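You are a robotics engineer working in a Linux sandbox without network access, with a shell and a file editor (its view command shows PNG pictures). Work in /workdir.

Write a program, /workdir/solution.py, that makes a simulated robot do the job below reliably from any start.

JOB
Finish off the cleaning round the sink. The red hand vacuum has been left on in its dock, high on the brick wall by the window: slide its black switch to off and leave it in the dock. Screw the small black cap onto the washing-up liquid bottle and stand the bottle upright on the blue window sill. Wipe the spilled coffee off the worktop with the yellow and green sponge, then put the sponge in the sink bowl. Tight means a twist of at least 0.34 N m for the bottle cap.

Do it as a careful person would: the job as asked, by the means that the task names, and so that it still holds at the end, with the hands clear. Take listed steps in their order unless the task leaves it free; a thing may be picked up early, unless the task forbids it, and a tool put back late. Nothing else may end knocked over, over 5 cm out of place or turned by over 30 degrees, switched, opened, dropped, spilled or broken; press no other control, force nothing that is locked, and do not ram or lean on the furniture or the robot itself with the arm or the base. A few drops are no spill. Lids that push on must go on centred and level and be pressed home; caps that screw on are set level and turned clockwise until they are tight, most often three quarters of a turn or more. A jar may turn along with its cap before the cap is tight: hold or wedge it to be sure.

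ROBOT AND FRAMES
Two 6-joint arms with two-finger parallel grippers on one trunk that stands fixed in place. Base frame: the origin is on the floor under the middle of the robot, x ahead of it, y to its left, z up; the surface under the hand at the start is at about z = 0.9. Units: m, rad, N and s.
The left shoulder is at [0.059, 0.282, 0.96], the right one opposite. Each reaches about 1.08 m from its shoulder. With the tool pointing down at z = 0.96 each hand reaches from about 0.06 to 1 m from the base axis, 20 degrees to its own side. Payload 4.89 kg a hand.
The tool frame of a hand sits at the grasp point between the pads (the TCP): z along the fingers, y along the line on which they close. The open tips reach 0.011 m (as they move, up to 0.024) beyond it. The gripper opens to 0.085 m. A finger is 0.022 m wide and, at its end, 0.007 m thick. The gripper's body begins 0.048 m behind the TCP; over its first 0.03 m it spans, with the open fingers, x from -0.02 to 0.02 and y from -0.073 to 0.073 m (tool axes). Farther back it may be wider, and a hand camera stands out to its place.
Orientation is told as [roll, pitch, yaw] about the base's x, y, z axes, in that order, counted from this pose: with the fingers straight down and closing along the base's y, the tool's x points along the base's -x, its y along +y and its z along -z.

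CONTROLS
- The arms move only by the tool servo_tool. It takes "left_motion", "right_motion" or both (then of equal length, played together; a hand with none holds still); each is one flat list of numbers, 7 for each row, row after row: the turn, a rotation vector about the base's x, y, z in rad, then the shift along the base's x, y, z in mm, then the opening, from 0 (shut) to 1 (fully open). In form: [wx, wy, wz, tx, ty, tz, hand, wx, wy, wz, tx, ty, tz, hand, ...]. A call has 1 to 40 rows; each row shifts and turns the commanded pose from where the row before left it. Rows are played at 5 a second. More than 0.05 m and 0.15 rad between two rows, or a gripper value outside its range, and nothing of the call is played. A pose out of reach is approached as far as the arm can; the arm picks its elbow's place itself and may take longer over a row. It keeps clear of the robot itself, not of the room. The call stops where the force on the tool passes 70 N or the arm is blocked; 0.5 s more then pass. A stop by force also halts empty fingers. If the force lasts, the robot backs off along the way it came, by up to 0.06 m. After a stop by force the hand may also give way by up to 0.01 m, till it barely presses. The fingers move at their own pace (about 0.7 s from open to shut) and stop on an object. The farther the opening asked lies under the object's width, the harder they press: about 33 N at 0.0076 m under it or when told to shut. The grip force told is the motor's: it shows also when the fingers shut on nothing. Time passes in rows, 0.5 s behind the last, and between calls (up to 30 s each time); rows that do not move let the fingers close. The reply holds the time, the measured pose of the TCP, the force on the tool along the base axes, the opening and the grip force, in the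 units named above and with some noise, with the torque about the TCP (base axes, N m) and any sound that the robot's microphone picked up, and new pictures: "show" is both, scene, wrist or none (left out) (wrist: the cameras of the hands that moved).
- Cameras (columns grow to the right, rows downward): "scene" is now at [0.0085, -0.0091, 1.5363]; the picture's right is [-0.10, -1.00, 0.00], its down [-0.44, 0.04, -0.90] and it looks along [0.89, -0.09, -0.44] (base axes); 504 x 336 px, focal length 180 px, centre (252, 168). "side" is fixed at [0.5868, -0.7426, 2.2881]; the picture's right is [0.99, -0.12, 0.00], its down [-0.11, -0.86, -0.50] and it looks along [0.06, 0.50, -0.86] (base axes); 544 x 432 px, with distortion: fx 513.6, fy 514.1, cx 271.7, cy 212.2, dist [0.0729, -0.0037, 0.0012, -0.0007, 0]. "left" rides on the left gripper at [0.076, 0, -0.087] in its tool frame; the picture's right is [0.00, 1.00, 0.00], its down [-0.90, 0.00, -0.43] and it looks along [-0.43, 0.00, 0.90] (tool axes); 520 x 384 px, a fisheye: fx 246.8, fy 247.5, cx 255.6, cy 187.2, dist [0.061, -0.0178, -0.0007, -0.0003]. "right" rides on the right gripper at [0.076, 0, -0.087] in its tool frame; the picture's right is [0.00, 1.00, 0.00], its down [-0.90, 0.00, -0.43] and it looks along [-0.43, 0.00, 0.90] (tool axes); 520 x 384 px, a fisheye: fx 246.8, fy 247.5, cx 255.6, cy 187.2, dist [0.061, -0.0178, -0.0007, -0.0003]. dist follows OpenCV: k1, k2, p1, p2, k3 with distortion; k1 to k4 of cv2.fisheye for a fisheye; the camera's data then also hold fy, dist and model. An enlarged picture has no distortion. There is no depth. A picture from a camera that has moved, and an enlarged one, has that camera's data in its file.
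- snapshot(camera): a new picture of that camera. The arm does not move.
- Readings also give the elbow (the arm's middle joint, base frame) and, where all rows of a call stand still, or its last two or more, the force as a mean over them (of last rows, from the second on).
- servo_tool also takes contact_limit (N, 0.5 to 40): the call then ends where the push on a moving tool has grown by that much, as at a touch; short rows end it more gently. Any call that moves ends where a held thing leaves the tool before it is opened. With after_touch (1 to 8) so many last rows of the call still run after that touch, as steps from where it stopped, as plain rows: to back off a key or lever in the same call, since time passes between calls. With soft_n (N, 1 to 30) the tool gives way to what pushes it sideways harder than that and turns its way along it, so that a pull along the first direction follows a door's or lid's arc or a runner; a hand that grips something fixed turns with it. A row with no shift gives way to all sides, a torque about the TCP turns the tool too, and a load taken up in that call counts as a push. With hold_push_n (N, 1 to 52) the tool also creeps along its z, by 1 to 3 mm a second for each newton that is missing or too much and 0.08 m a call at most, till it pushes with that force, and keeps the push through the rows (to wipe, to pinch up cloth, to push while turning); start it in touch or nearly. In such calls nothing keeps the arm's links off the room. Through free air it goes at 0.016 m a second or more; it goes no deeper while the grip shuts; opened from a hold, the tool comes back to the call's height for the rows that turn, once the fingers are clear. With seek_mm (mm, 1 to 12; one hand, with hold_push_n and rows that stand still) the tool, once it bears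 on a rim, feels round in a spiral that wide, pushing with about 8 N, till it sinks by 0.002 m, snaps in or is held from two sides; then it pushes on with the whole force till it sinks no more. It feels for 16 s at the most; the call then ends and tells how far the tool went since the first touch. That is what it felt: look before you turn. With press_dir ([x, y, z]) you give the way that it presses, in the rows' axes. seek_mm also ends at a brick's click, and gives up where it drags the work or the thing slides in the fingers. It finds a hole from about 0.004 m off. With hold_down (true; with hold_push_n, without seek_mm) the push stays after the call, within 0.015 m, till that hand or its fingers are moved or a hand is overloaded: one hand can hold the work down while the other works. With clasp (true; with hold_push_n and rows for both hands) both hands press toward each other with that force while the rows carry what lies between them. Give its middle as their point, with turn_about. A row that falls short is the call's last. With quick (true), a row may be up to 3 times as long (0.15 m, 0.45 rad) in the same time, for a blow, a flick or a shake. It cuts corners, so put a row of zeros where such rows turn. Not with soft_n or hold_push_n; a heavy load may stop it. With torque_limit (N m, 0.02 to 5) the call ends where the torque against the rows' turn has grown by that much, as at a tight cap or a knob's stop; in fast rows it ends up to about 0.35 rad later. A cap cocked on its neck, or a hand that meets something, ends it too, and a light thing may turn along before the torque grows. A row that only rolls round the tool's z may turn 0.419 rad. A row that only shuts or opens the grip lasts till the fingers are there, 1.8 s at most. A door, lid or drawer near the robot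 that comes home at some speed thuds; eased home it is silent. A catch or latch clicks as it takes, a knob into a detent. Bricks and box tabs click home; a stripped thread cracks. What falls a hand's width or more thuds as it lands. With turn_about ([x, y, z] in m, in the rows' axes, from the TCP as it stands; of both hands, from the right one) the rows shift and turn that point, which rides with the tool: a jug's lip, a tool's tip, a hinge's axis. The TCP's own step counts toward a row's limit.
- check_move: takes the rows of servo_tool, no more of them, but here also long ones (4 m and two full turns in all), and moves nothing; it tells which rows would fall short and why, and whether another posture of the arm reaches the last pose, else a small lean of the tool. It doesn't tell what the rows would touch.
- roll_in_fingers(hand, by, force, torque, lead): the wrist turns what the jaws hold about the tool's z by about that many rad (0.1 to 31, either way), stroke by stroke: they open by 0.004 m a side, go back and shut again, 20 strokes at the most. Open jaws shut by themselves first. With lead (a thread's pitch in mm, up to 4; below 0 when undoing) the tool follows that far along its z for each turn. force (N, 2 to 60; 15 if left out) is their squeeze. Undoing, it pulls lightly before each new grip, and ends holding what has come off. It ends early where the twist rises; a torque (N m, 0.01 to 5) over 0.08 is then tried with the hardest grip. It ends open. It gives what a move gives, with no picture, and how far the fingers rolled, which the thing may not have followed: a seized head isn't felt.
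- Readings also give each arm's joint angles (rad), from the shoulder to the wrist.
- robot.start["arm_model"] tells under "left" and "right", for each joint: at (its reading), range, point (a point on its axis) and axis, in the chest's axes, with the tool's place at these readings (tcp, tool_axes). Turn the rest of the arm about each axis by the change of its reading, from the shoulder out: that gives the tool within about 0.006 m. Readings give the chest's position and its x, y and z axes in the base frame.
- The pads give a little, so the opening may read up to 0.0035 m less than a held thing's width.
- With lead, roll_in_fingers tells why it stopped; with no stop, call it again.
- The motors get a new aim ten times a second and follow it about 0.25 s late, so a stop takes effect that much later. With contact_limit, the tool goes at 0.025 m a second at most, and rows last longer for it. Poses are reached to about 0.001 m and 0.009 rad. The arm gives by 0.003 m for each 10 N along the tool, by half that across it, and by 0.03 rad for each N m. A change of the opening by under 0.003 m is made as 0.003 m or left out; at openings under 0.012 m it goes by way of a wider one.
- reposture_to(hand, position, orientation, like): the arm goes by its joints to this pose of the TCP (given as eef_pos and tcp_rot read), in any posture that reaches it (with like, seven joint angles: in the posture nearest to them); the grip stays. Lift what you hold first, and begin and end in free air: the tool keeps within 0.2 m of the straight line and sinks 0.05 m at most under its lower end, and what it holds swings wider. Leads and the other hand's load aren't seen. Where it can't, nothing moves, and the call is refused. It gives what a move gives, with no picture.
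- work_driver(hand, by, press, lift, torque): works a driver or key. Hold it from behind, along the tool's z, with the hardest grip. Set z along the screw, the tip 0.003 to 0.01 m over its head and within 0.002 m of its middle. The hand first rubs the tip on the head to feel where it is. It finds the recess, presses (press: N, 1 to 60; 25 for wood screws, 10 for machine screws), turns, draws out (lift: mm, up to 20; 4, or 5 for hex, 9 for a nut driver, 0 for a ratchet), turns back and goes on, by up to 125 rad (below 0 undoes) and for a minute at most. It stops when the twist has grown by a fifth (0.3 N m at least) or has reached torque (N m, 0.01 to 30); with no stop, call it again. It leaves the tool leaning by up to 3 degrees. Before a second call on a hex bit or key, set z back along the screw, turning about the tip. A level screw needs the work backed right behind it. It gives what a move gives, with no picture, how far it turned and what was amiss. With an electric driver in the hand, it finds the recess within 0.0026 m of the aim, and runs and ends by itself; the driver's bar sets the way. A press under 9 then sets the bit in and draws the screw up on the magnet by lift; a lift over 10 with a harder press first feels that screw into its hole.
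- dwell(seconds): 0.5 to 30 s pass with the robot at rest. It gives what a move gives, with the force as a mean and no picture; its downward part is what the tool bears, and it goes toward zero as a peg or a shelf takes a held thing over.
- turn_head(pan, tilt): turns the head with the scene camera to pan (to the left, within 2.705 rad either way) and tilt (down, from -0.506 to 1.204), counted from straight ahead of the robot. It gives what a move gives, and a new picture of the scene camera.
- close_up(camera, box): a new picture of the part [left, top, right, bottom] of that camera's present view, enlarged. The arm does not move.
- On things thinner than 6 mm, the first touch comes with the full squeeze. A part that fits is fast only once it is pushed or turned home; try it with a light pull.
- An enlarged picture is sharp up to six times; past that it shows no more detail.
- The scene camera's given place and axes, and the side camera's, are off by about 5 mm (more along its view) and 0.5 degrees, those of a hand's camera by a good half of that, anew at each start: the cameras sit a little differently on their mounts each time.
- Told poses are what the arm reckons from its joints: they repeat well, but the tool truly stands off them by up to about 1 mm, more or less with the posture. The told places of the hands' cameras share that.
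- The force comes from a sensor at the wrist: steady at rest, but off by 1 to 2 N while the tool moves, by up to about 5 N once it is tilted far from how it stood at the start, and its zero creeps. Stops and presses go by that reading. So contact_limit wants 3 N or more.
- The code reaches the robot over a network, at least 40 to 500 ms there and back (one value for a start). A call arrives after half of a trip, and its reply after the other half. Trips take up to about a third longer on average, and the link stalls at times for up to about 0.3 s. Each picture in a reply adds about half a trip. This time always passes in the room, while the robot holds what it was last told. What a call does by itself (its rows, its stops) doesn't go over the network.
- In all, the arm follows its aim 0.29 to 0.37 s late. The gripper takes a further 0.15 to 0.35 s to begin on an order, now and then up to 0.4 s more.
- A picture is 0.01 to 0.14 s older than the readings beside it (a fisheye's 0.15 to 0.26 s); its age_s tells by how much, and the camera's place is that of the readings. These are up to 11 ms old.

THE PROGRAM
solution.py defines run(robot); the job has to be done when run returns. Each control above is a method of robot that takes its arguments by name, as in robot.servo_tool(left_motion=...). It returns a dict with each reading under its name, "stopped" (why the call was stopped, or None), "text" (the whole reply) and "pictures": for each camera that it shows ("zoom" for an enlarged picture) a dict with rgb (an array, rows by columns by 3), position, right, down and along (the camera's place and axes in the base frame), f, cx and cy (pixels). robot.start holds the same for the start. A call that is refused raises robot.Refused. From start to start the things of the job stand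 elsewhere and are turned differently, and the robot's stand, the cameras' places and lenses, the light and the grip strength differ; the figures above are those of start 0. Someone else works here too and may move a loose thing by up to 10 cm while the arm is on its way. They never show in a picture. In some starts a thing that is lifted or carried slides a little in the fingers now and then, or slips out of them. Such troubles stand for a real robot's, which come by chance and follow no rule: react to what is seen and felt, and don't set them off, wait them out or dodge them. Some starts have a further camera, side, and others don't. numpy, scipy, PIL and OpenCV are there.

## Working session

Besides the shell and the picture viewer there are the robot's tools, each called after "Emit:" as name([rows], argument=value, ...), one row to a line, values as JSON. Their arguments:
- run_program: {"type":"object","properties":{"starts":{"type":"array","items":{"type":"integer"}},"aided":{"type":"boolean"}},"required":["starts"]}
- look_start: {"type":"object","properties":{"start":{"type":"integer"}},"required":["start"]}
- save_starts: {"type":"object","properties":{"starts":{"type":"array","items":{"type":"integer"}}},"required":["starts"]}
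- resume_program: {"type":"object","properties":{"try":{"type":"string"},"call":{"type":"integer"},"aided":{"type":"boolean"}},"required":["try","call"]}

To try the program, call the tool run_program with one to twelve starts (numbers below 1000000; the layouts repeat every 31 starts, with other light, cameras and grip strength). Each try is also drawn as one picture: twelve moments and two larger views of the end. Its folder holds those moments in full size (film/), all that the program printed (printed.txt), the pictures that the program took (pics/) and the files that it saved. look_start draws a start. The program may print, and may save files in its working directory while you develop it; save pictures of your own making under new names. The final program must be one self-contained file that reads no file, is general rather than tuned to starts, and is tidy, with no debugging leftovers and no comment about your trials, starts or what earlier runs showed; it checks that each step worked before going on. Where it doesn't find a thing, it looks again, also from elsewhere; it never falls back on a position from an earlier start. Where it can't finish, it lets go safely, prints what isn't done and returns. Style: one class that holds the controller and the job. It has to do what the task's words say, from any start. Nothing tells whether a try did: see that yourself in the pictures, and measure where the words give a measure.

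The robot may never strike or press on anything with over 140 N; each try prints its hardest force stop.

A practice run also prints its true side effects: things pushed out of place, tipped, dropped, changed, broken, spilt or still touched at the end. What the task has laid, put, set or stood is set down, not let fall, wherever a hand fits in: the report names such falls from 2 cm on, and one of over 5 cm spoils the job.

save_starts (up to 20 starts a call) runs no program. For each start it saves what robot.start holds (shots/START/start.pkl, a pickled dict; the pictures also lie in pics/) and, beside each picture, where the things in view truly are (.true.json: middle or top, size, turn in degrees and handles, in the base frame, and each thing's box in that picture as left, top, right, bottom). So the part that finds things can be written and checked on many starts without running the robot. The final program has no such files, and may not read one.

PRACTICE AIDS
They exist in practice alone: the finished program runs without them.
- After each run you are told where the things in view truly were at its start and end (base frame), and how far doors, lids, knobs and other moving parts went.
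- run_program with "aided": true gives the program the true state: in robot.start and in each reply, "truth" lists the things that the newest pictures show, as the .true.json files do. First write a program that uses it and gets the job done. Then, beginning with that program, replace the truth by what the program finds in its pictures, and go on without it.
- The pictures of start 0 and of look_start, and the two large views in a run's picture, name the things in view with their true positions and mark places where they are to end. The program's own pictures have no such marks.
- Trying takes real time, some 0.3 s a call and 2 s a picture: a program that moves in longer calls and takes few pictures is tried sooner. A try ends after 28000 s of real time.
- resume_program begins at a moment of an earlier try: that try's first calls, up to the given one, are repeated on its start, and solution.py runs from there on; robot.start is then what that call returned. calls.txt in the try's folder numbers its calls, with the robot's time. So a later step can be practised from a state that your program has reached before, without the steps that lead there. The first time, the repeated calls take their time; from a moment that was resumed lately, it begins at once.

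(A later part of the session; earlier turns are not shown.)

```bash
cd /workdir && ls && cat mk.sh && wc -l src/* && cat src/a_geo.py
```

```text
aided.py
base.py
dev.py
dv.py
exp.py
hook.py
lg.py
mk.sh
mont.py
pics
runs
rv.py
shots
show.py
solution.py
src
start0
t1.py
t10.py
t11.py
t12.py
t13.py
t14.py
t2.py
t3.py
t4.py
t5.py
t6.py
t7.py
t8.py
t9.py
tab.py
tab2.py
tv.py
v
#!/bin/bash
cd /workdir; cat src/[a-h]_*.py "$@" > solution.py; python3 -m pyflakes solution.py 2>/dev/null; python3 -c "import ast;ast.parse(open('solution.py').read())"; wc -l solution.py
  251 src/a_geo.py
   33 src/b_sink.py
  119 src/c_bottle.py
   55 src/e_rest.py
  620 src/f_class.py
 1078 total
"""Finishes the cleaning round the sink: vacuum off, bottle capped and on the sill, coffee wiped up, sponge in the bowl."""
import cv2
import numpy as np
from scipy.spatial.transform import Rotation

LEFT, RIGHT = 'left', 'right'
DOWN = np.diag([-1.0, 1.0, -1.0])
UP = np.array([0.0, 0.0, 1.0])
STILL = (np.zeros(3), np.zeros(3))
GREEN = np.float32([-0.6, 1.0, -0.4])

# The fitted kitchen, in the room frame: its origin is on the floor under the middle of the steel sink, x points to the
# window and y to the left. The robot finds this frame in its pictures before it moves.
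WORKTOP, DRAINBOARD, SILL, BOWL_FLOOR = 0.900, 0.897, 0.930, 0.740
SINK_HALF = (0.219, 0.388)
DRAINBOARD_MIDDLE = np.array([0.0, 0.215, DRAINBOARD])
RIGHT_WORKTOP, RIGHT_WORKTOP_HALF = np.array([-0.045, -0.53, WORKTOP]), (0.22, 0.14)
BOWL_SPOT = np.array([-0.031, -0.222, BOWL_FLOOR])
SILL_SPOTS = [np.array([0.341, y, SILL]) for y in (0.208, 0.18, 0.24)]
DOCK = np.array([0.176, -0.49, 1.70])
WASTE_KNOB, TAP_FOOT = np.array([-0.163, 0.027, WORKTOP]), np.array([0.153, 0.035, WORKTOP])

# What the arms keep off, as boxes: middle (x, y), half sizes (x, y), heading, bottom, top.
FURNITURE = (
    ((0.220, 0.850), (0.200, 0.397), 0, 1.215, 2.00),    # wall cabinet
    ((0.270, 0.650), (0.045, 0.250), 0, 0.900, 1.22),    # hand soap and pipes
    ((0.480, 0.000), (0.100, 1.200), 0, 0.900, 2.00),    # window and wall
    ((0.153, 0.035), (0.020, 0.020), 0, 0.900, 1.20),    # tap
    ((0.153, -0.020), (0.022, 0.052), 0, 0.940, 1.05),   # tap lever
    ((0.116, -0.058), (0.110, 0.015), 69, 1.130, 1.20),  # tap spout
    ((-0.163, 0.027), (0.018, 0.018), 0, 0.900, 0.92),   # waste knob
    ((0.280, -0.488), (0.048, 0.062), 0, 0.900, 1.17),   # wooden block
    ((0.236, -0.639), (0.065, 0.065), 0, 0.900, 1.24),   # kitchen roll
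    ((0.057, -0.688), (0.043, 0.043), -47, 0.900, 0.95),  # cup stand
    ((0.173, -0.812), (0.135, 0.050), -47, 0.900, 1.14),  # coffee machine
    ((0.065, -0.700), (0.050, 0.035), -47, 1.020, 1.14),  # its head
    ((-0.118, -0.958), (0.500, 0.150), 17, 1.410, 2.00),  # shelf
    ((0.260, -0.490), (0.110, 0.070), 0, 1.490, 2.00),   # vacuum
)

# The things of the job. Heights are counted from a thing's foot.
BOTTLE_PROFILE = ((0.003, 0.034), (0.120, 0.034), (0.140, 0.025), (0.153, 0.013))
BOTTLE_FLATNESS, BOTTLE_HEIGHT, CAPPED_HEIGHT = 0.62, 0.176, 0.180
COLLAR_HEIGHT, COLLAR_RADIUS = 0.155, 0.0130
CAP_RADIUS, CAP_HEIGHT = 0.0145, 0.020
SPONGE_HALF, SPONGE_HEIGHT = (0.045, 0.030), 0.032

# How they are handled. Poses are x, y, z, yaw and tilt.
FINGERTIP = 0.023                                    # how far the tips of nearly shut fingers reach beyond the TCP
NECK_HEIGHT, BODY_GRIP, CAP_GRIP = 0.161, 0.086, 0.028
SPONGE_GRIP = 0.3                                    # an opening that squashes the sponge a little
TIGHT = 0.45                                         # N m, safely more than the 0.34 asked for
POINTING = (-5, 102)                                 # square to the handle of the vacuum
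SCREW_YAWS = (140, -140)                             # the wrist's stroke
CAP_YAWS = (30, 60, 0, 90, -30, 120, -60)
WORK_SPOTS = [(np.array([x, y, DRAINBOARD]), yaw) for yaw in (20, 50) for x, y in
              ((-0.01, 0.138), (0.03, 0.13), (-0.06, 0.11), (-0.11, 0.11), (0.04, 0.20), (0.04, 0.28), (-0.12, 0.26))]
UNDER_DOCK = np.array([-0.13, -0.35, 1.45, 0, 60])
REST = {LEFT: np.array([-0.08, 0.21, 1.25, 0, 5]), RIGHT: np.array([-0.13, -0.36, 1.23, 0, 0])}
LOOKOUTS = {LEFT: np.array([[-0.08, 0.21, 1.25, 0, 5], [-0.04, 0.24, 1.25, 0, 18], [-0.06, 0.10, 1.25, 0, 0],
                            [-0.12, 0.33, 1.25, 0, 0], [-0.19, 0.18, 1.25, 0, -10]]),
            RIGHT: np.array([[-0.10, -0.50, 1.20, 0, 0], [-0.04, -0.50, 1.20, 0, 12], [0.00, -0.48, 1.20, 0, 25],
                             [-0.16, -0.55, 1.22, 0, -10]])}
SILL_LOOKOUTS = np.array([[0.0, 0.22, 1.23, 0, 30], [0.05, 0.26, 1.20, -10, 35]])


# Geometry

def heading(angle):
    """The level unit vector at this angle (degrees) from x."""
    return np.array([np.cos(np.radians(angle)), np.sin(np.radians(angle)), 0.0])


def about_z(angle):
    return Rotation.from_euler('z', angle, degrees=True).as_matrix()


def fold(angle, middle=0.0):
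    """The same undirected axis, as an angle within 90 degrees of middle."""
    return (angle - middle + 90) % 180 - 90 + middle


def at_height(point, z):
    return np.array([point[0], point[1], z])


def gap(a, b):
    """The level distance between two points."""
    return float(np.hypot(a[0] - b[0], a[1] - b[1]))


def tool(yaw=0.0, tilt=0.0):
    """Tool axes with the fingers tilted from straight down toward the heading yaw."""
    return Rotation.from_euler('ZY', [yaw, -tilt], degrees=True).as_matrix() @ DOWN


def pose_at(position, yaw=0.0, tilt=0.0):
    """A hand's pose as five numbers: the place of its TCP, then yaw and tilt as for tool."""
    return np.r_[position, yaw, tilt]


def offset(pose, up=0.0, back=0.0):
    return pose + pose_at(up * UP - back * heading(pose[3]))


def rotation_vector(matrix):
    return Rotation.from_matrix(matrix).as_rotvec()


def circle(count):
    angles = np.linspace(0, 2 * np.pi, count, endpoint=False)
    return np.stack([np.cos(angles), np.sin(angles), np.zeros(count)], -1)


def level_grid(middle, half, pitch):
    """Points on the level plane through middle: rows run along x, columns along y."""
    counts = np.rint(np.broadcast_to(half, 2) / pitch).astype(int)
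    x, y = np.meshgrid(*(np.arange(-n, n + 1) * pitch for n in counts), indexing='ij')
    return np.stack([x, y, np.zeros_like(x)], -1) + middle


def gap_to_line(point, start, end):
    """The level distance from a point to the straight way between start and end."""
    way = (end - start)[:2]
    share = np.clip((point - start)[:2] @ way / max(way @ way, 1e-9), 0, 1)
    return gap(point, start + share * (end - start))


def crossing(lines):
    """The point nearest to lines given by two points each, and how far it lies from the worst of them."""
    across = [np.eye(3) - np.outer(b - a, b - a) / np.sum((b - a) ** 2) for a, b in lines]
    point = np.linalg.solve(sum(across), sum(m @ a for m, (a, _) in zip(across, lines)))
    return point, max(np.linalg.norm(m @ (point - a)) for m, (a, _) in zip(across, lines))


def on_counter(point):
    """The point of the sink's top or of the worktop that lies straight under this one."""
    return at_height(point, DRAINBOARD if (np.abs(point[:2]) < SINK_HALF).all() else WORKTOP)


def arm_chain(model, angles):
    """An arm's joint points and joint axes and its tool's place and axes at these angles, in the chest's frame."""
    turn, shift, points, spins = np.eye(3), np.zeros(3), [], []
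    for point, axis, change in zip(np.array(model['point']), np.array(model['axis']), np.subtract(angles, model['at'])):
        points.append(turn @ point + shift)
        spins.append(turn @ axis)
        joint = cv2.Rodrigues(axis * change)[0]
        shift, turn = shift + turn @ (point - joint @ point), turn @ joint
    return np.array(points), np.array(spins), turn @ model['tcp'] + shift, turn @ np.transpose(model['tool_axes'])


def joint_points(model, position, axes, yaw):
    """Where an arm's joints lie with its tool so placed, in the chest's frame; None if that is out of reach."""
    angles = np.array(model['at'])
    angles[-1] += np.radians(yaw) * model['axis'][-1][2]
    for _ in range(60):
        points, spins, tcp, tool_axes = arm_chain(model, angles)
        error = np.r_[position - tcp, 0.3 * rotation_vector(axes @ tool_axes.T)]
        if np.linalg.norm(error) < 0.001:
            return points
        slopes = np.c_[np.cross(spins, tcp - points), 0.3 * spins]
        step = np.linalg.solve(slopes @ slopes.T + 1e-4 * np.eye(len(angles)), slopes @ error)
        angles = np.clip(angles + step * min(1, 0.3 / np.abs(step).max()), *np.transpose(model['range']))
    return None


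def link_balls(joints):
    """Balls (x, y, z, radius) that enclose an arm's forearm and wrist."""
    elbow, first, second, third = joints[3:]
    middles = np.vstack([np.linspace(elbow, first, 7), np.linspace(first, second, 3)[1:], (second + third) / 2, third])
    return np.c_[middles, np.full(len(middles), 0.058)]


def hand_balls(pose, opening):
    """Balls that enclose a hand with its camera."""
    side = 0.0425 * opening
    balls = np.array([[0, side + 0.004, 0.002, 0.013], [0, -side - 0.004, 0.002, 0.013],
                      [0, side + 0.010, -0.030, 0.016], [0, -side - 0.010, -0.030, 0.016],
                      [0, 0.7 * side + 0.025, -0.060, 0.021], [0, -0.7 * side - 0.025, -0.060, 0.021],
                      [0, 0, -0.090, 0.042], [0, 0, -0.135, 0.043], [0, 0, -0.185, 0.048], [0, 0, -0.242, 0.060],
                      [0.080, 0, -0.100, 0.025], [-0.050, 0, -0.110, 0.025]])
    return np.c_[balls[:, :3] @ tool(*pose[3:]).T + pose[:3], balls[:, 3]]


def bottle_balls(foot):
    return np.array([[*(foot + height * UP), radius] for height, radius in
                     ((0.03, 0.036), (0.065, 0.036), (0.10, 0.036), (0.135, 0.027), (0.165, 0.016))])


def clearance(balls, others):
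    """The least distance from these balls to the furniture and to the other balls."""
    others = np.reshape(others, (-1, 4))
    apart = np.linalg.norm(balls[:, None, :3] - others[:, :3], axis=-1) - balls[:, None, 3] - others[:, 3]
    least = apart.min(initial=1.0)
    for middle, half, yaw, bottom, top in FURNITURE:
        beyond = np.abs((balls[:, :3] - [*middle, (bottom + top) / 2]) @ about_z(yaw)) - [*half, (top - bottom) / 2]
        least = min(least, (np.linalg.norm(np.maximum(beyond, 0), axis=1) - balls[:, 3]).min())
    return least


# Cameras

def in_camera(view, points):
    return (np.asarray(points, float) - view['position']) @ np.array([view['right'], view['down'], view['along']]).T


def project(view, points):
    """The pixels (column, row) at which a view shows these points."""
    local = in_camera(view, points)
    if view.get('model') == 'fisheye':
        radius = np.hypot(local[..., 0], local[..., 1]) + 1e-12
        angle = np.arctan2(radius, local[..., 2])
        scale = angle * np.polyval([*view['dist'][::-1], 1.0], angle ** 2) / radius
    else:
        scale = 1 / np.maximum(local[..., 2], 1e-6)
    return local[..., :2] * scale[..., None] * [view['f'], view.get('fy', view['f'])] + [view['cx'], view['cy']]


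def clear_pixels(view, balls, opening=None):
    """A mask of the pixels that show the room: not these balls, nor a hand camera's own fingers at this opening."""
    rows, columns = np.indices(view['rgb'].shape[:2])
    down, across = (rows - view['cy']) / view['f'], np.abs(columns - view['cx']) / view['f']
    clear = np.ones(rows.shape, bool)
    if opening is not None:
        clear = (down < 0.07 + 0.05 * opening) | ((across < 0.4 * (opening - 0.3)) & (down < 0.58))
    if view.get('model') == 'fisheye':
        clear &= np.hypot(down, across) < 1.05
    clear = clear.astype(np.uint8)
    shell = np.vstack([np.roll(circle(12) @ about_z(15), k, 1) for k in range(3)])
    for ball in balls:
        points = ball[:3] + 1.1 * ball[3] * shell
        if in_camera(view, points)[:, 2].min() > 0.01:
            cv2.fillConvexPoly(clear, cv2.convexHull(np.rint(project(view, points)).astype(np.int32)), 0)
    return clear


def read(view, image, pixels):
    """What an image made from a view holds at these pixels; NaN outside it and where the robot is in the way."""
    flat = pixels.reshape(-1, pixels.shape[-2], 2).astype(np.float32)
    values = cv2.remap(image, flat, None, cv2.INTER_LINEAR, borderMode=cv2.BORDER_REPLICATE)
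    values[cv2.remap(view['clear'], flat, None, cv2.INTER_NEAREST) == 0] = np.nan
    return values.reshape(pixels.shape[:-1] + image.shape[2:])


def sample(view, image, points):
    return read(view, image, project(view, points))


def log_colour(view, blur=0.8):
    """The logarithms of red, green and blue, whose differences hardly depend on the light."""
    return np.log(cv2.GaussianBlur(view['rgb'].astype(np.float32), (0, 0), blur) + 12)
```

```bash
cd /workdir && cat src/f_class.py
```

```text
# Grasps. Each gives the poses on the way in, the grasp itself last.

def neck_grasp(foot, yaw):
    grasp = pose_at(foot + NECK_HEIGHT * UP - FINGERTIP * tool(yaw, 30)[:, 2], yaw, 30)
    return [offset(grasp, up=0.09), offset(grasp, up=0.04), grasp]


def body_grasp(foot, yaw, tilt):
    grasp = offset(pose_at(foot, yaw, tilt), up=BODY_GRIP, back=0.006)
    return [offset(grasp, up=0.14, back=0.12), offset(grasp, back=0.08), grasp]


def cap_grasp(foot, yaw):
    grasp = pose_at(foot + CAP_GRIP * UP, yaw)
    return [offset(grasp, up=0.20), offset(grasp, up=0.08), grasp]


def sponge_grasp(foot, yaw, tilt):
    grasp = pose_at(foot + 0.007 * UP - (FINGERTIP - 0.001) * tool(yaw, tilt)[:, 2], yaw, tilt)
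    return [offset(grasp, up=0.19), offset(grasp, up=0.08), grasp]


def way_round(start, end, things):
    """The points of a short way over the drainboard on which the bottle misses these things (place, radius)."""
    def free(a, b):
        return all(gap_to_line(place, a, b) > min(radius + 0.048, gap(place, a) - 0.001, gap(place, b) - 0.001)
                   for place, radius in things)

    if free(start, end):
        return [end]
    corners = [corner for corner in level_grid(DRAINBOARD_MIDDLE, (0.20, 0.14), 0.02).reshape(-1, 3)
               if all(gap(place, corner) > radius + 0.05 for place, radius in things)
               and free(start, corner) and free(corner, end)]
    if not corners:
        raise Trouble('there is no free way for the bottle')
    return [min(corners, key=lambda corner: gap(start, corner) + gap(corner, end)), end]


class Trouble(Exception):
    """A step did not come out as it should."""


class SinkCleaner:
    """The robot's controls, in the room frame, and the job that is done with them."""

    def __init__(self, robot):
        self.robot, self.now = robot, dict(robot.start)
        self.origin, self.turn = np.zeros(3), np.eye(3)
        self.opening = {LEFT: 1.0, RIGHT: 1.0}

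    # Readings

    def call(self, name, **arguments):
        reply = getattr(self.robot, name)(**arguments)
        self.now.update(reply)
        return reply

    def to_room(self, points):
        return (np.asarray(points) - self.origin) @ self.turn

    def axes(self, hand):
        return self.turn.T @ Rotation.from_euler('xyz', self.now[f'{hand}_tcp_rot']).as_matrix() @ DOWN

    def pose(self, hand):
        _, closing, fingers = self.axes(hand).T
        yaw = np.degrees(np.arctan2(-closing[0], closing[1]))
        tilt = np.degrees(np.arctan2(fingers @ heading(yaw), -fingers[2]))
        return pose_at(self.to_room(self.now[f'{hand}_eef_pos']), yaw, tilt)

    def width(self, hand):
        return self.now[f'{hand}_width']

    def force(self, hand):
        """The force on a hand at rest; its zero drifts, so only changes of it tell anything."""
        return np.array(self.call('dwell', seconds=0.6)[f'{hand}_mean force']) @ self.turn

    # Room for the arms

    def chest(self):
        return self.to_room(self.now['chest position']), self.turn.T @ np.transpose(self.now['chest axes'])

    def arm_balls(self, hand):
        """Balls that enclose an arm as it stands."""
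        middle, axes = self.chest()
        joints = arm_chain(self.robot.start['arm_model'][hand], self.now[f'{hand}_joint angles'])[0]
        return np.vstack([link_balls(joints @ axes.T + middle), hand_balls(self.pose(hand), self.width(hand) / 0.085)])

    def balls_at(self, hand, pose, opening):
        """Balls that would enclose an arm at a pose; None if that is out of reach."""
        middle, axes = self.chest()
        model = self.robot.start['arm_model'][hand]
        joints = joint_points(model, (pose[:3] - middle) @ axes, axes.T @ tool(*pose[3:]), pose[3])
        return None if joints is None else np.vstack([link_balls(joints @ axes.T + middle), hand_balls(pose, opening)])

    def room_at(self, hand, poses, opening, others=()):
        """The least clearance that an arm would have at these poses."""
        arms = [self.balls_at(hand, pose, opening) for pose in poses]
        return -1.0 if any(balls is None for balls in arms) else clearance(np.vstack(arms), others)

    @staticmethod
    def roomiest(choices, room):
        """The first of these choices that leaves plenty of room, or else the one that leaves the most."""
        most, best = 0.002, None
        for choice in choices:
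            free = room(choice)
            if free > 0.015:
                return choice
            if free > most:
                most, best = free, choice
        if best is None:
            raise Trouble('there is no room for the hand')
        return best

    # Motion

    def play(self, hand, steps, **options):
        """Plays steps, each a turn (rotation vector) and a shift."""
        rows = [[*self.turn @ turn, *self.turn @ shift * 1000, self.opening[hand]] for turn, shift in steps]
        return self.call('servo_tool', **{f'{hand}_motion': np.ravel(rows).tolist()}, **options)

    def move(self, hand, goal, step=0.04, **options):
        """Moves straight to a pose in steps of at most this length; tells whether the robot stopped on the way.

        A plain move eases in and out; one that feels its way, with options, goes at an even pace."""
        start, axes = self.pose(hand), self.axes(hand)
        way = goal - start
        count = int(max(np.linalg.norm(way[:3]) / step, np.hypot(*way[3:]) / 6.5) * (1.0 if options else 1.5)) + 1
        legs = -(-count // 40)
        shares = np.linspace(0, 1, -(-count // legs) + 1)
        if not options:
            shares = shares ** 2 * (3 - 2 * shares)
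        for leg in range(legs):
            poses, steps = start + np.outer(leg + shares, way) / legs, []
            for before, after in zip(poses, poses[1:]):
                steps.append((rotation_vector(tool(*after[3:]) @ axes.T), (after - before)[:3]))
                axes = tool(*after[3:])
            if self.play(hand, steps, **options)['stopped']:
                return True
        return False

    def go(self, hand, goal, step=0.04):
        """Moves through free air and makes sure that the hand got there."""
        if self.move(hand, goal, step):
            raise Trouble(f'the {hand} hand was stopped: {self.now["stopped"]}')
        miss = np.abs(self.pose(hand) - goal)
        if miss[:3].max() > 0.006 or miss[3:].max() > 3:
            raise Trouble(f'the {hand} hand fell short of its aim')

    def touch_down(self, hand, depth):
        """Lowers a hand gently by at most this depth; tells whether it met something."""
        return self.move(hand, offset(self.pose(hand), up=-depth), step=0.002, contact_limit=4)

    def grip(self, hand, opening):
        self.opening[hand] = opening
        self.play(hand, [STILL])

    def check_grip(self, hand, least, most, name):
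        if not least < self.width(hand) < most:
            raise Trouble(f'the {name} is not in the fingers')

    def withdraw(self, hand):
        """Opens a hand, draws it clear of what it held and takes it to its resting pose."""
        pose = self.pose(hand)
        sideways = pose[4] > 45
        if self.opening[hand] < 0.7:
            self.grip(hand, 1.0 if sideways or hand == RIGHT else 0.7)
        if sideways and pose[2] < 1.09:
            self.move(hand, offset(pose, back=0.09), step=0.025)
            self.move(hand, offset(pose, up=0.12, back=0.12))
        elif pose[2] < 1.125:
            self.move(hand, offset(pose, up=1.135 - pose[2]), step=0.025)
        self.opening[hand] = 1.0
        self.move(hand, REST[hand])

    # Looking

    def view(self, picture, camera, hidden=()):
        """A picture with its camera in the room frame, and a mask of where neither the robot nor hidden is in the way."""
        view = dict(picture, position=self.to_room(picture['position']))
        view.update({name: np.array(picture[name]) @ self.turn for name in ('right', 'down', 'along')})
        raised = [ball for hand in (LEFT, RIGHT) if hand != camera for ball in self.arm_balls(hand) if ball[2] > 1.08]
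        view['clear'] = clear_pixels(view, [*raised, *hidden], self.opening.get(camera))
        return view

    def look(self, camera, hidden=()):
        return self.view(self.call('snapshot', camera=camera)['pictures'][camera], camera, hidden)

    def enlarge(self, camera, view, point, size):
        """A new view of this much round a point, from a camera that has not moved since it gave view."""
        middle, half = project(view, point), size / 2 * view['f'] / np.linalg.norm(point - view['position'])
        box = np.clip([middle - half, middle + half], 0, view['rgb'].shape[1::-1])
        return self.view(self.call('close_up', camera=camera, box=box.ravel().tolist())['pictures']['zoom'], camera)

    def look_with_head(self, pan, tilt):
        picture = self.call('turn_head', pan=float(pan), tilt=float(tilt))['pictures']['scene']
        return self.view(picture, 'scene')

    def search(self, hand, find, name, hidden=()):
        """Looks from one lookout after another until find gives something."""
        for lookout in LOOKOUTS[hand]:
            self.go(hand, lookout)
            found = find(self.look(hand, hidden))
            if found is not None:
                return found
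        raise Trouble(f'the {name} was not found')

    def approach(self, hand, thing, grasp, find, name):
        """Takes a hand to its grasp of a thing (foot, heading), finding it anew at each pose on the way in."""
        for index in range(2):
            self.go(hand, grasp(*thing)[index])
            seen = find(self.look(hand), thing[0], index)
            if seen is None or gap(seen[0], thing[0]) > 0.02:
                raise Trouble(f'the {name} is no longer where it was seen')
            thing = seen
        self.go(hand, grasp(*thing)[-1], step=0.02)
        return thing

    def find_room(self):
        """Fixes the room frame on the sink."""
        views = [self.view(self.robot.start['pictures'][camera], camera) for camera in ('scene', LEFT, RIGHT)]
        found = find_sink(views)
        for pan in (0.0, 0.35, -0.35):
            if found is None:
                views.append(self.look_with_head(pan, 0.75))
                found = find_sink(views)
        if found is None:
            raise Trouble('the sink was not found')
        self.origin, self.turn = found[0], about_z(found[1])

    # The vacuum

    def spot_switch(self):
        """Roughly where the switch is, by the head's camera."""
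        way = self.turn @ DOCK + self.origin - self.robot.start['pictures']['scene']['position']
        for aside in (0.0, 0.3, -0.3):
            view = self.look_with_head(np.arctan2(way[1], way[0]) + aside, -0.1)
            found = find_switch(self.enlarge('scene', view, DOCK, 0.3), DOCK, 0.1)
            if found is not None:
                return found
        raise Trouble('the switch was not found')

    def sight_switch(self, lookout, near):
        """The line from the right hand's camera to the switch, as two points."""
        self.go(RIGHT, lookout)
        view = self.look(RIGHT)
        found = find_switch(view, near, 0.03)
        if found is None:
            raise Trouble('the switch is not seen from near by')
        return view['position'], found

    def slide_switch(self, switch):
        """Feels for the handle over the switch and wipes the shut fingertips down it; tells whether it clicked."""
        tip = tool(*POINTING) @ [0.011, 0.0, 0.024]
        self.go(RIGHT, pose_at(switch + [-0.012, 0.0, 0.026] - tip, *POINTING))
        if not self.move(RIGHT, self.pose(RIGHT) + pose_at([0.045, 0.0, 0.0]), step=0.002, contact_limit=3):
            raise Trouble('the handle of the vacuum was not felt')
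        self.go(RIGHT, self.pose(RIGHT) - pose_at([0.008, 0.0, 0.0]))
        idle, clicked = self.force(RIGHT)[2], False
        for _ in range(24):
            reply = self.play(RIGHT, [(np.zeros(3), np.array([-0.00015, 0.0, -0.0015]))])
            clicked = 'click' in reply['text']
            if clicked or reply['stopped'] or reply['right_contact_force'][2] - idle > 15:
                break
        self.go(RIGHT, offset(self.pose(RIGHT), up=0.004, back=0.012))
        return clicked

    def switch_off_vacuum(self):
        near = self.spot_switch()
        self.opening[RIGHT] = 0.0
        self.go(RIGHT, UNDER_DOCK)
        try:
            aside, ahead = (pose_at(near + shift, *POINTING) for shift in ([-0.12, 0.07, 0.0], [-0.08, -0.04, 0.02]))
            sights = [self.sight_switch(aside, near), self.sight_switch(ahead, near)]
            switch, miss = crossing(sights)
            if miss > 0.005 or abs(switch[0] - near[0]) > 0.03:
                raise Trouble('the views of the switch do not agree')
            clicked = self.slide_switch(switch)
            drop = sights[1][1][2] - self.sight_switch(ahead, near)[1][2]
            if drop < (0.003 if clicked else 0.006):
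                raise Trouble('the switch has not moved down')
        finally:
            self.move(RIGHT, offset(self.pose(RIGHT), back=0.04))
            self.move(RIGHT, UNDER_DOCK)

    # The bottle

    def search_bottle(self, capped):
        foot, yaw = self.search(LEFT, lambda view: find_bottle(view, DRAINBOARD_MIDDLE, 0.27, capped), 'bottle')
        return on_counter(foot), yaw

    def bottle_from_above(self, foot, capped):
        """The bottle as the left hand, which is over it, sees it within 3 cm of foot."""
        found = find_bottle(self.look(LEFT), foot, 0.03, capped)
        if found is None:
            raise Trouble('the bottle is no longer where it was')
        return found

    def cap_room(self, cap, yaw, others):
        """The room for the left hand to take the cap with this yaw, and with a quarter turn less."""
        poses = [cap_grasp(cap, yaw - turn)[-1] for turn in (0, 45, 90)] + cap_grasp(cap, yaw - 90)[:2]
        return self.room_at(LEFT, poses, 0.7, others)

    def work_room(self, spot, yaw, cap):
        """The room for both hands to work on the bottle at this spot, held along yaw, and to fetch the cap."""
        hold = body_grasp(spot, yaw, 65)
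        room = min(gap(spot, cap) - 0.08, self.room_at(RIGHT, hold, 1.0, [*cap + 0.01 * UP, 0.018]),
                   self.room_at(LEFT, [pose_at(spot + 0.185 * UP, turn) for turn in range(-150, 151, 60)], 0.7))
        if room > 0:
            others = np.vstack([bottle_balls(spot), self.balls_at(RIGHT, hold[-1], 0.5)])
            room = min(room, max(self.cap_room(cap, turn, others) for turn in CAP_YAWS))
        return room

    def lift_bottle(self, height, idle):
        """Lifts the left hand a little; tells whether it then bears the bottle."""
        self.go(LEFT, offset(self.pose(LEFT), up=height), step=0.006)
        return self.force(LEFT)[2] < idle - 1.0

    def shift_bottle(self, bottle, spot, facing, cap):
        """Moves the open bottle by its neck, just clear of the top, to a spot, and turns its long side to facing."""
        turn = fold(facing - bottle[1])
        yaw = self.roomiest(
            sorted(range(-50, 71, 10), key=lambda yaw: abs(yaw - 10) + 0.9 * abs(yaw + turn - 10)),
            lambda yaw: self.room_at(LEFT, neck_grasp(bottle[0], yaw) + neck_grasp(spot, yaw + turn), 0.7))
        self.opening[LEFT] = 0.7
        foot, long_side = self.approach(LEFT, bottle, lambda foot, _: neck_grasp(foot, yaw),
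                                        lambda view, foot, _: find_bottle(view, foot, 0.03, False), 'bottle')
        turn = fold(facing - long_side, turn)
        way = way_round(foot, spot, ((cap, CAP_RADIUS), (WASTE_KNOB, 0.018), (TAP_FOOT, 0.03)))
        idle = self.force(LEFT)[2]
        self.grip(LEFT, 0.0)
        self.check_grip(LEFT, 0.008, 0.032, 'bottle')
        try:
            if not self.lift_bottle(0.009, idle):
                raise Trouble('the bottle did not come up')
            for point in way:
                self.go(LEFT, neck_grasp(at_height(point, foot[2] + 0.009), yaw)[-1], step=0.015)
            self.go(LEFT, neck_grasp(at_height(spot, foot[2] + 0.009), yaw + turn)[-1])
        finally:
            self.touch_down(LEFT, 0.016)
        self.grip(LEFT, 0.7)
        self.go(LEFT, offset(self.pose(LEFT), up=0.07), step=0.025)

    def hold_bottle(self, spot, facing):
        """Takes hold of the bottle's body with the right hand while the left looks on from above; gives its foot."""
        self.go(LEFT, pose_at(spot + 0.255 * UP))
        foot, long_side = self.bottle_from_above(spot, False)
        if abs(fold(long_side - facing)) > 30:
            raise Trouble('the bottle stands askew')
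        for pose in body_grasp(foot, facing, 65)[:2]:
            self.go(RIGHT, pose)
        if gap(self.bottle_from_above(foot, False)[0], foot) > 0.008:
            raise Trouble('the bottle has been moved')
        self.go(RIGHT, body_grasp(foot, facing, 65)[-1], step=0.02)
        self.grip(RIGHT, 0.0)
        self.check_grip(RIGHT, 0.033, 0.052, 'bottle')
        return foot

    def measure_neck(self, foot):
        """The bottle's axis, seen with the hand turned both ways so that the error of the camera's mount cancels."""
        seen = []
        for yaw in (90, -90):
            self.go(LEFT, pose_at(foot + 0.233 * UP, yaw))
            view = self.enlarge(LEFT, self.look(LEFT), foot + COLLAR_HEIGHT * UP, 0.07)
            place, likeness = best_place(collar_likeness, view, foot, 0.012, 0.00025)
            if likeness < 0.18:
                raise Trouble('the neck of the bottle is not seen')
            seen.append(place)
        return np.mean(seen, 0)

    def take_cap(self, cap, bottle):
        """Picks the cap up, after centring it between the fingers from two sides; gives where it stood."""
        others = np.vstack([bottle_balls(bottle), self.arm_balls(RIGHT)])
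        yaw = self.roomiest(CAP_YAWS, lambda yaw: self.cap_room(cap, yaw, others))
        self.opening[LEFT] = 0.7
        cap, _ = self.approach(LEFT, (cap, 0.0), lambda foot, _: cap_grasp(foot, yaw - 90),
                               lambda view, foot, near: find_cap(view, foot, 0.02, 0.22 if near else 0.4), 'cap')
        self.grip(LEFT, 0.0)
        self.check_grip(LEFT, 0.02, 0.034, 'cap')
        self.grip(LEFT, 0.6)
        self.go(LEFT, cap_grasp(cap, yaw)[-1])
        self.grip(LEFT, 0.0)
        self.check_grip(LEFT, 0.025, 0.031, 'cap')
        return cap_grasp(cap, yaw)

    def seat_cap(self, foot):
        """Sets the cap down over the neck, feeling round if it lands on the rim; tells whether it went on."""
        seated = foot[2] + CAPPED_HEIGHT - CAP_HEIGHT + CAP_GRIP + 0.003
        self.go(LEFT, pose_at(at_height(foot, seated + 0.04), SCREW_YAWS[0]))
        self.go(LEFT, pose_at(at_height(foot, seated + 0.02), SCREW_YAWS[0]), step=0.015)
        idle = self.force(LEFT)
        if not self.touch_down(LEFT, 0.034):
            raise Trouble('the cap did not meet the neck')
        self.play(LEFT, [STILL] * 10, hold_push_n=8)
        if self.pose(LEFT)[2] > seated + 0.006:
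            self.play(LEFT, [STILL] * 3, hold_push_n=8, seek_mm=6)
        self.check_grip(LEFT, 0.025, 0.031, 'cap')
        for _ in range(4):
            side_load = at_height(self.force(LEFT) - idle, 0.0)
            if np.linalg.norm(side_load) < 1.5:
                break
            self.play(LEFT, [(np.zeros(3), 0.0005 * side_load)])
        return self.pose(LEFT)[2] < seated + 0.006

    def twist_cap(self, angle):
        """Turns the cap clockwise by this angle (rad), pressing lightly on it; gives the twist that it then takes."""
        count = int(abs(angle) / 0.11) + 1
        reply = self.play(LEFT, [(-angle / count * UP, np.zeros(3))] * count, hold_push_n=5)
        self.check_grip(LEFT, 0.025, 0.031, 'cap')
        return reply['left_wrist_torque'][2]

    def screw_cap(self):
        """Turns the cap until it is tight; tells whether it ran down its thread before that."""
        idle, twist, turned = self.twist_cap(0.0), 0.0, 0.0
        while twist < TIGHT and turned < 4 * np.pi:
            if self.pose(LEFT)[3] < SCREW_YAWS[1]:
                self.grip(LEFT, 0.6)
                self.go(LEFT, pose_at(self.pose(LEFT)[:3], SCREW_YAWS[0]))
                self.grip(LEFT, 0.0)
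            angle = 0.3 if twist < 0.1 else 0.06
            twist, turned = self.twist_cap(angle) - idle, turned + angle
        if twist >= TIGHT and turned < 2.0:
            self.twist_cap(-turned)
        return twist >= TIGHT and turned >= 2.0

    def cap_bottle(self):
        bottle = self.search_bottle(capped=False)
        cap, _ = self.search(LEFT, lambda view: find_cap(view, DRAINBOARD_MIDDLE, 0.27, 0.48), 'cap',
                             bottle_balls(bottle[0]))
        spot, facing = self.roomiest(WORK_SPOTS, lambda choice: self.work_room(*choice, cap))
        if gap(bottle[0], spot) > 0.012 or abs(fold(bottle[1] - facing)) > 15:
            self.shift_bottle(bottle, spot, facing, cap)
        foot = self.measure_neck(self.hold_bottle(spot, facing))
        above, near, grasp = self.take_cap(cap, foot)
        try:
            self.go(LEFT, above, step=0.03)
            for _ in range(3):
                if self.seat_cap(foot) and self.screw_cap():
                    return
                self.go(LEFT, offset(self.pose(LEFT), up=0.03), step=0.01)
            raise Trouble('the cap does not run on its thread')
        except Trouble:
            if self.width(LEFT) > 0.02:
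                for pose in (offset(self.pose(LEFT), up=0.02), above, offset(grasp, up=0.012)):
                    self.move(LEFT, pose)
                self.touch_down(LEFT, 0.025)
            raise

    def free_spot_on_sill(self):
        """A spot on the sill that the left hand's camera shows to be bare."""
        for lookout in SILL_LOOKOUTS:
            self.go(LEFT, lookout)
            view = self.look(LEFT)
            for spot in SILL_SPOTS:
                if blue_share(view, spot) > 0.7:
                    return spot
        raise Trouble('no free spot is seen on the sill')

    def stand_bottle_on_sill(self):
        spot = self.free_spot_on_sill()
        foot, _ = self.search_bottle(capped=True)
        self.go(LEFT, pose_at(foot + 0.27 * UP))
        foot, long_side = self.bottle_from_above(foot, True)
        yaw = self.roomiest(fold(long_side) + np.array([0, -15, 15, -30, 30]),
                            lambda yaw: self.room_at(LEFT, body_grasp(foot, yaw, 60), 1.0))
        above, before, grasp = body_grasp(foot, yaw, 60)
        self.go(LEFT, above)
        self.go(LEFT, before)
        if not bottle_stands_at(self.look(LEFT), foot, long_side):
            raise Trouble('the bottle has been moved')
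        self.go(LEFT, grasp, step=0.02)
        idle = self.force(LEFT)[2]
        self.grip(LEFT, 0.0)
        self.check_grip(LEFT, 0.033, 0.052, 'bottle')
        try:
            if not (self.lift_bottle(0.013, idle) or self.lift_bottle(0.013, idle)):
                raise Trouble('the bottle did not come up')
            self.carry_to_sill(foot, spot)
        finally:
            self.touch_down(LEFT, 0.07)
        self.grip(LEFT, 1.0)
        self.go(LEFT, offset(self.pose(LEFT), back=0.1), step=0.025)
        if not bottle_stands_at(self.look(LEFT), spot, 0.0):
            raise Trouble('the bottle is not seen standing on the sill')

    def carry_to_sill(self, foot, spot):
        """Carries the bottle, which stood at foot, low over the drainboard and then up over a spot on the sill."""
        def holding(place, height):
            return offset(pose_at(at_height(place, height), 0, 60), back=0.006)

        low, before = self.pose(LEFT)[2], spot - [0.19, 0.0, 0.0]
        for point in way_round(foot, before, ((WASTE_KNOB, 0.018), (TAP_FOOT, 0.07))):
            self.go(LEFT, holding(point, low), step=0.025)
        for _ in range(2):
            high = low + SILL - DRAINBOARD + 0.012
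            self.go(LEFT, holding(before, high), step=0.015)
            if not self.move(LEFT, holding(spot, high), step=0.005, contact_limit=4):
                return
            if gap(self.pose(LEFT), spot) < 0.04:
                self.go(LEFT, offset(self.pose(LEFT), back=0.008))  # it has met the window frame
                return
            self.go(LEFT, holding(before, high), step=0.015)        # it hangs too low and has met the sill's edge
            self.touch_down(LEFT, 0.07)
            low = self.pose(LEFT)[2] + 0.013
        raise Trouble('the bottle did not clear the edge of the sill')

    # The sponge

    def take_sponge(self):
        """Picks the sponge up from the worktop, unless it is in the right hand already."""
        if self.opening[RIGHT] == SPONGE_GRIP and self.width(RIGHT) > 0.02:
            return
        foot, long_side = self.search(RIGHT, lambda view: find_sponge(view, RIGHT_WORKTOP, 0.25), 'sponge')
        yaw, tilt = self.roomiest([(fold(long_side, middle), tilt) for tilt in (0, 15, 30) for middle in (0, -60, 60)],
                                  lambda choice: self.room_at(RIGHT, sponge_grasp(foot, *choice), 1.0))
        self.approach(RIGHT, (foot, long_side), lambda foot, long_side: sponge_grasp(foot, fold(long_side, yaw), tilt),
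                      lambda view, foot, _: find_sponge(view, foot, 0.03), 'sponge')
        self.grip(RIGHT, SPONGE_GRIP)
        self.go(RIGHT, offset(self.pose(RIGHT), up=0.025), step=0.012)
        self.check_sponge()

    def check_sponge(self):
        if self.width(RIGHT) < 0.085 * SPONGE_GRIP + 0.001 and self.now['right_grasp_force'] < 4:
            raise Trouble('the sponge is not in the fingers')

    def sponge_pose(self, place, up):
        """The right hand's pose that holds the sponge, lying along x, this far over a place."""
        return offset(sponge_grasp(place, 0.0, round(self.pose(RIGHT)[4] / 15) * 15)[-1], up=up)

    def look_for_coffee(self, middle, half, least):
        """The coffee round middle, as the right hand sees it past the sponge, and the share of the top that it sees."""
        pose = self.pose(RIGHT)
        sponge = [[*pose[:3] + step * heading(pose[3]) - 0.022 * UP, 0.034] for step in (-0.025, 0.0, 0.025)]
        return find_coffee(self.look(RIGHT, sponge), middle, half, least)

    def wipe(self, coffee):
        """Wipes to and fro over these points, in lanes that overlap."""
        low, high = coffee.min(0), coffee.max(0)
        ends = [high[0] + 0.025, low[0] - 0.02]
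        lanes = np.linspace(high[1] - 0.01, low[1] + 0.01, int((high[1] - low[1]) / 0.028) + 1)
        places = [np.array([ends[(lane + end) % 2], y, WORKTOP]) for lane, y in enumerate(lanes) for end in (0, 1)]
        self.go(RIGHT, self.sponge_pose(places[0], 0.02), step=0.03)
        if not self.touch_down(RIGHT, 0.035):
            raise Trouble('the sponge did not meet the worktop')
        for place in places[1:]:
            goal = self.sponge_pose(place, 0.0)
            goal[2] = self.pose(RIGHT)[2]
            if self.move(RIGHT, goal, step=0.01, hold_push_n=6, press_dir=[0.0, 0.0, -1.0]):
                raise Trouble(f'the wiping was stopped: {self.now["stopped"]}')
        self.go(RIGHT, offset(self.pose(RIGHT), up=0.03), step=0.015)
        self.check_sponge()

    def wipe_coffee(self):
        def spill(view):
            points, _ = find_coffee(view, RIGHT_WORKTOP, RIGHT_WORKTOP_HALF, 3e-4)
            return points if len(points) else None

        coffee = self.search(RIGHT, spill, 'coffee')
        middle = (coffee.min(0) + coffee.max(0)) / 2
        self.take_sponge()
        try:
            for _ in range(4):
                self.wipe(coffee)
                self.go(RIGHT, self.sponge_pose(middle + [0.09, 0.0, 0.0], 0.16))
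                coffee, seen = self.look_for_coffee(middle, 0.075, 6e-5)
                if not len(coffee):
                    return
            raise Trouble('some coffee is left')
        except Trouble:
            self.put_sponge_down()
            raise

    def put_sponge_down(self):
        """Sets the sponge down on what lies under it, if it is still held."""
        if self.now['right_grasp_force'] > 4:
            self.touch_down(RIGHT, 0.3)

    def put_sponge_in_bowl(self):
        self.take_sponge()
        try:
            self.go(RIGHT, self.sponge_pose(at_height(BOWL_SPOT, WORKTOP), 0.04), step=0.03)
            self.go(RIGHT, self.sponge_pose(BOWL_SPOT, 0.02), step=0.025)
        finally:
            self.put_sponge_down()
        self.grip(RIGHT, 0.9)
        self.go(RIGHT, self.sponge_pose(BOWL_SPOT, 0.25), step=0.03)
        if find_sponge(self.look(RIGHT), BOWL_SPOT, 0.06) is None:
            raise Trouble('the sponge is not seen in the bowl')

    # The job

    def attempt(self, step, undone, tries=5, keep_hold=False):
        """Tries a step until it works, each time from a fresh look and with free hands; tells whether it did."""
        for _ in range(tries):
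            try:
                step()
                trouble = None
            except (Trouble, self.robot.Refused) as error:
                trouble = error
            if trouble or not keep_hold:
                self.withdraw(LEFT)
                self.withdraw(RIGHT)
            if not trouble:
                return True
        print(f'Not done: {undone} ({trouble}).')
        return False

    def do_job(self):
        if not self.attempt(self.find_room, 'the whole job', tries=1, keep_hold=True):
            return
        self.attempt(self.switch_off_vacuum, 'switching the vacuum off', tries=3)
        if self.attempt(self.cap_bottle, 'capping the bottle and standing it on the sill'):
            self.attempt(self.stand_bottle_on_sill, 'standing the bottle on the sill')
        self.attempt(self.wipe_coffee, 'wiping up the coffee', keep_hold=True)
        self.attempt(self.put_sponge_in_bowl, 'putting the sponge in the bowl')


def run(robot):
    SinkCleaner(robot).do_job()
```

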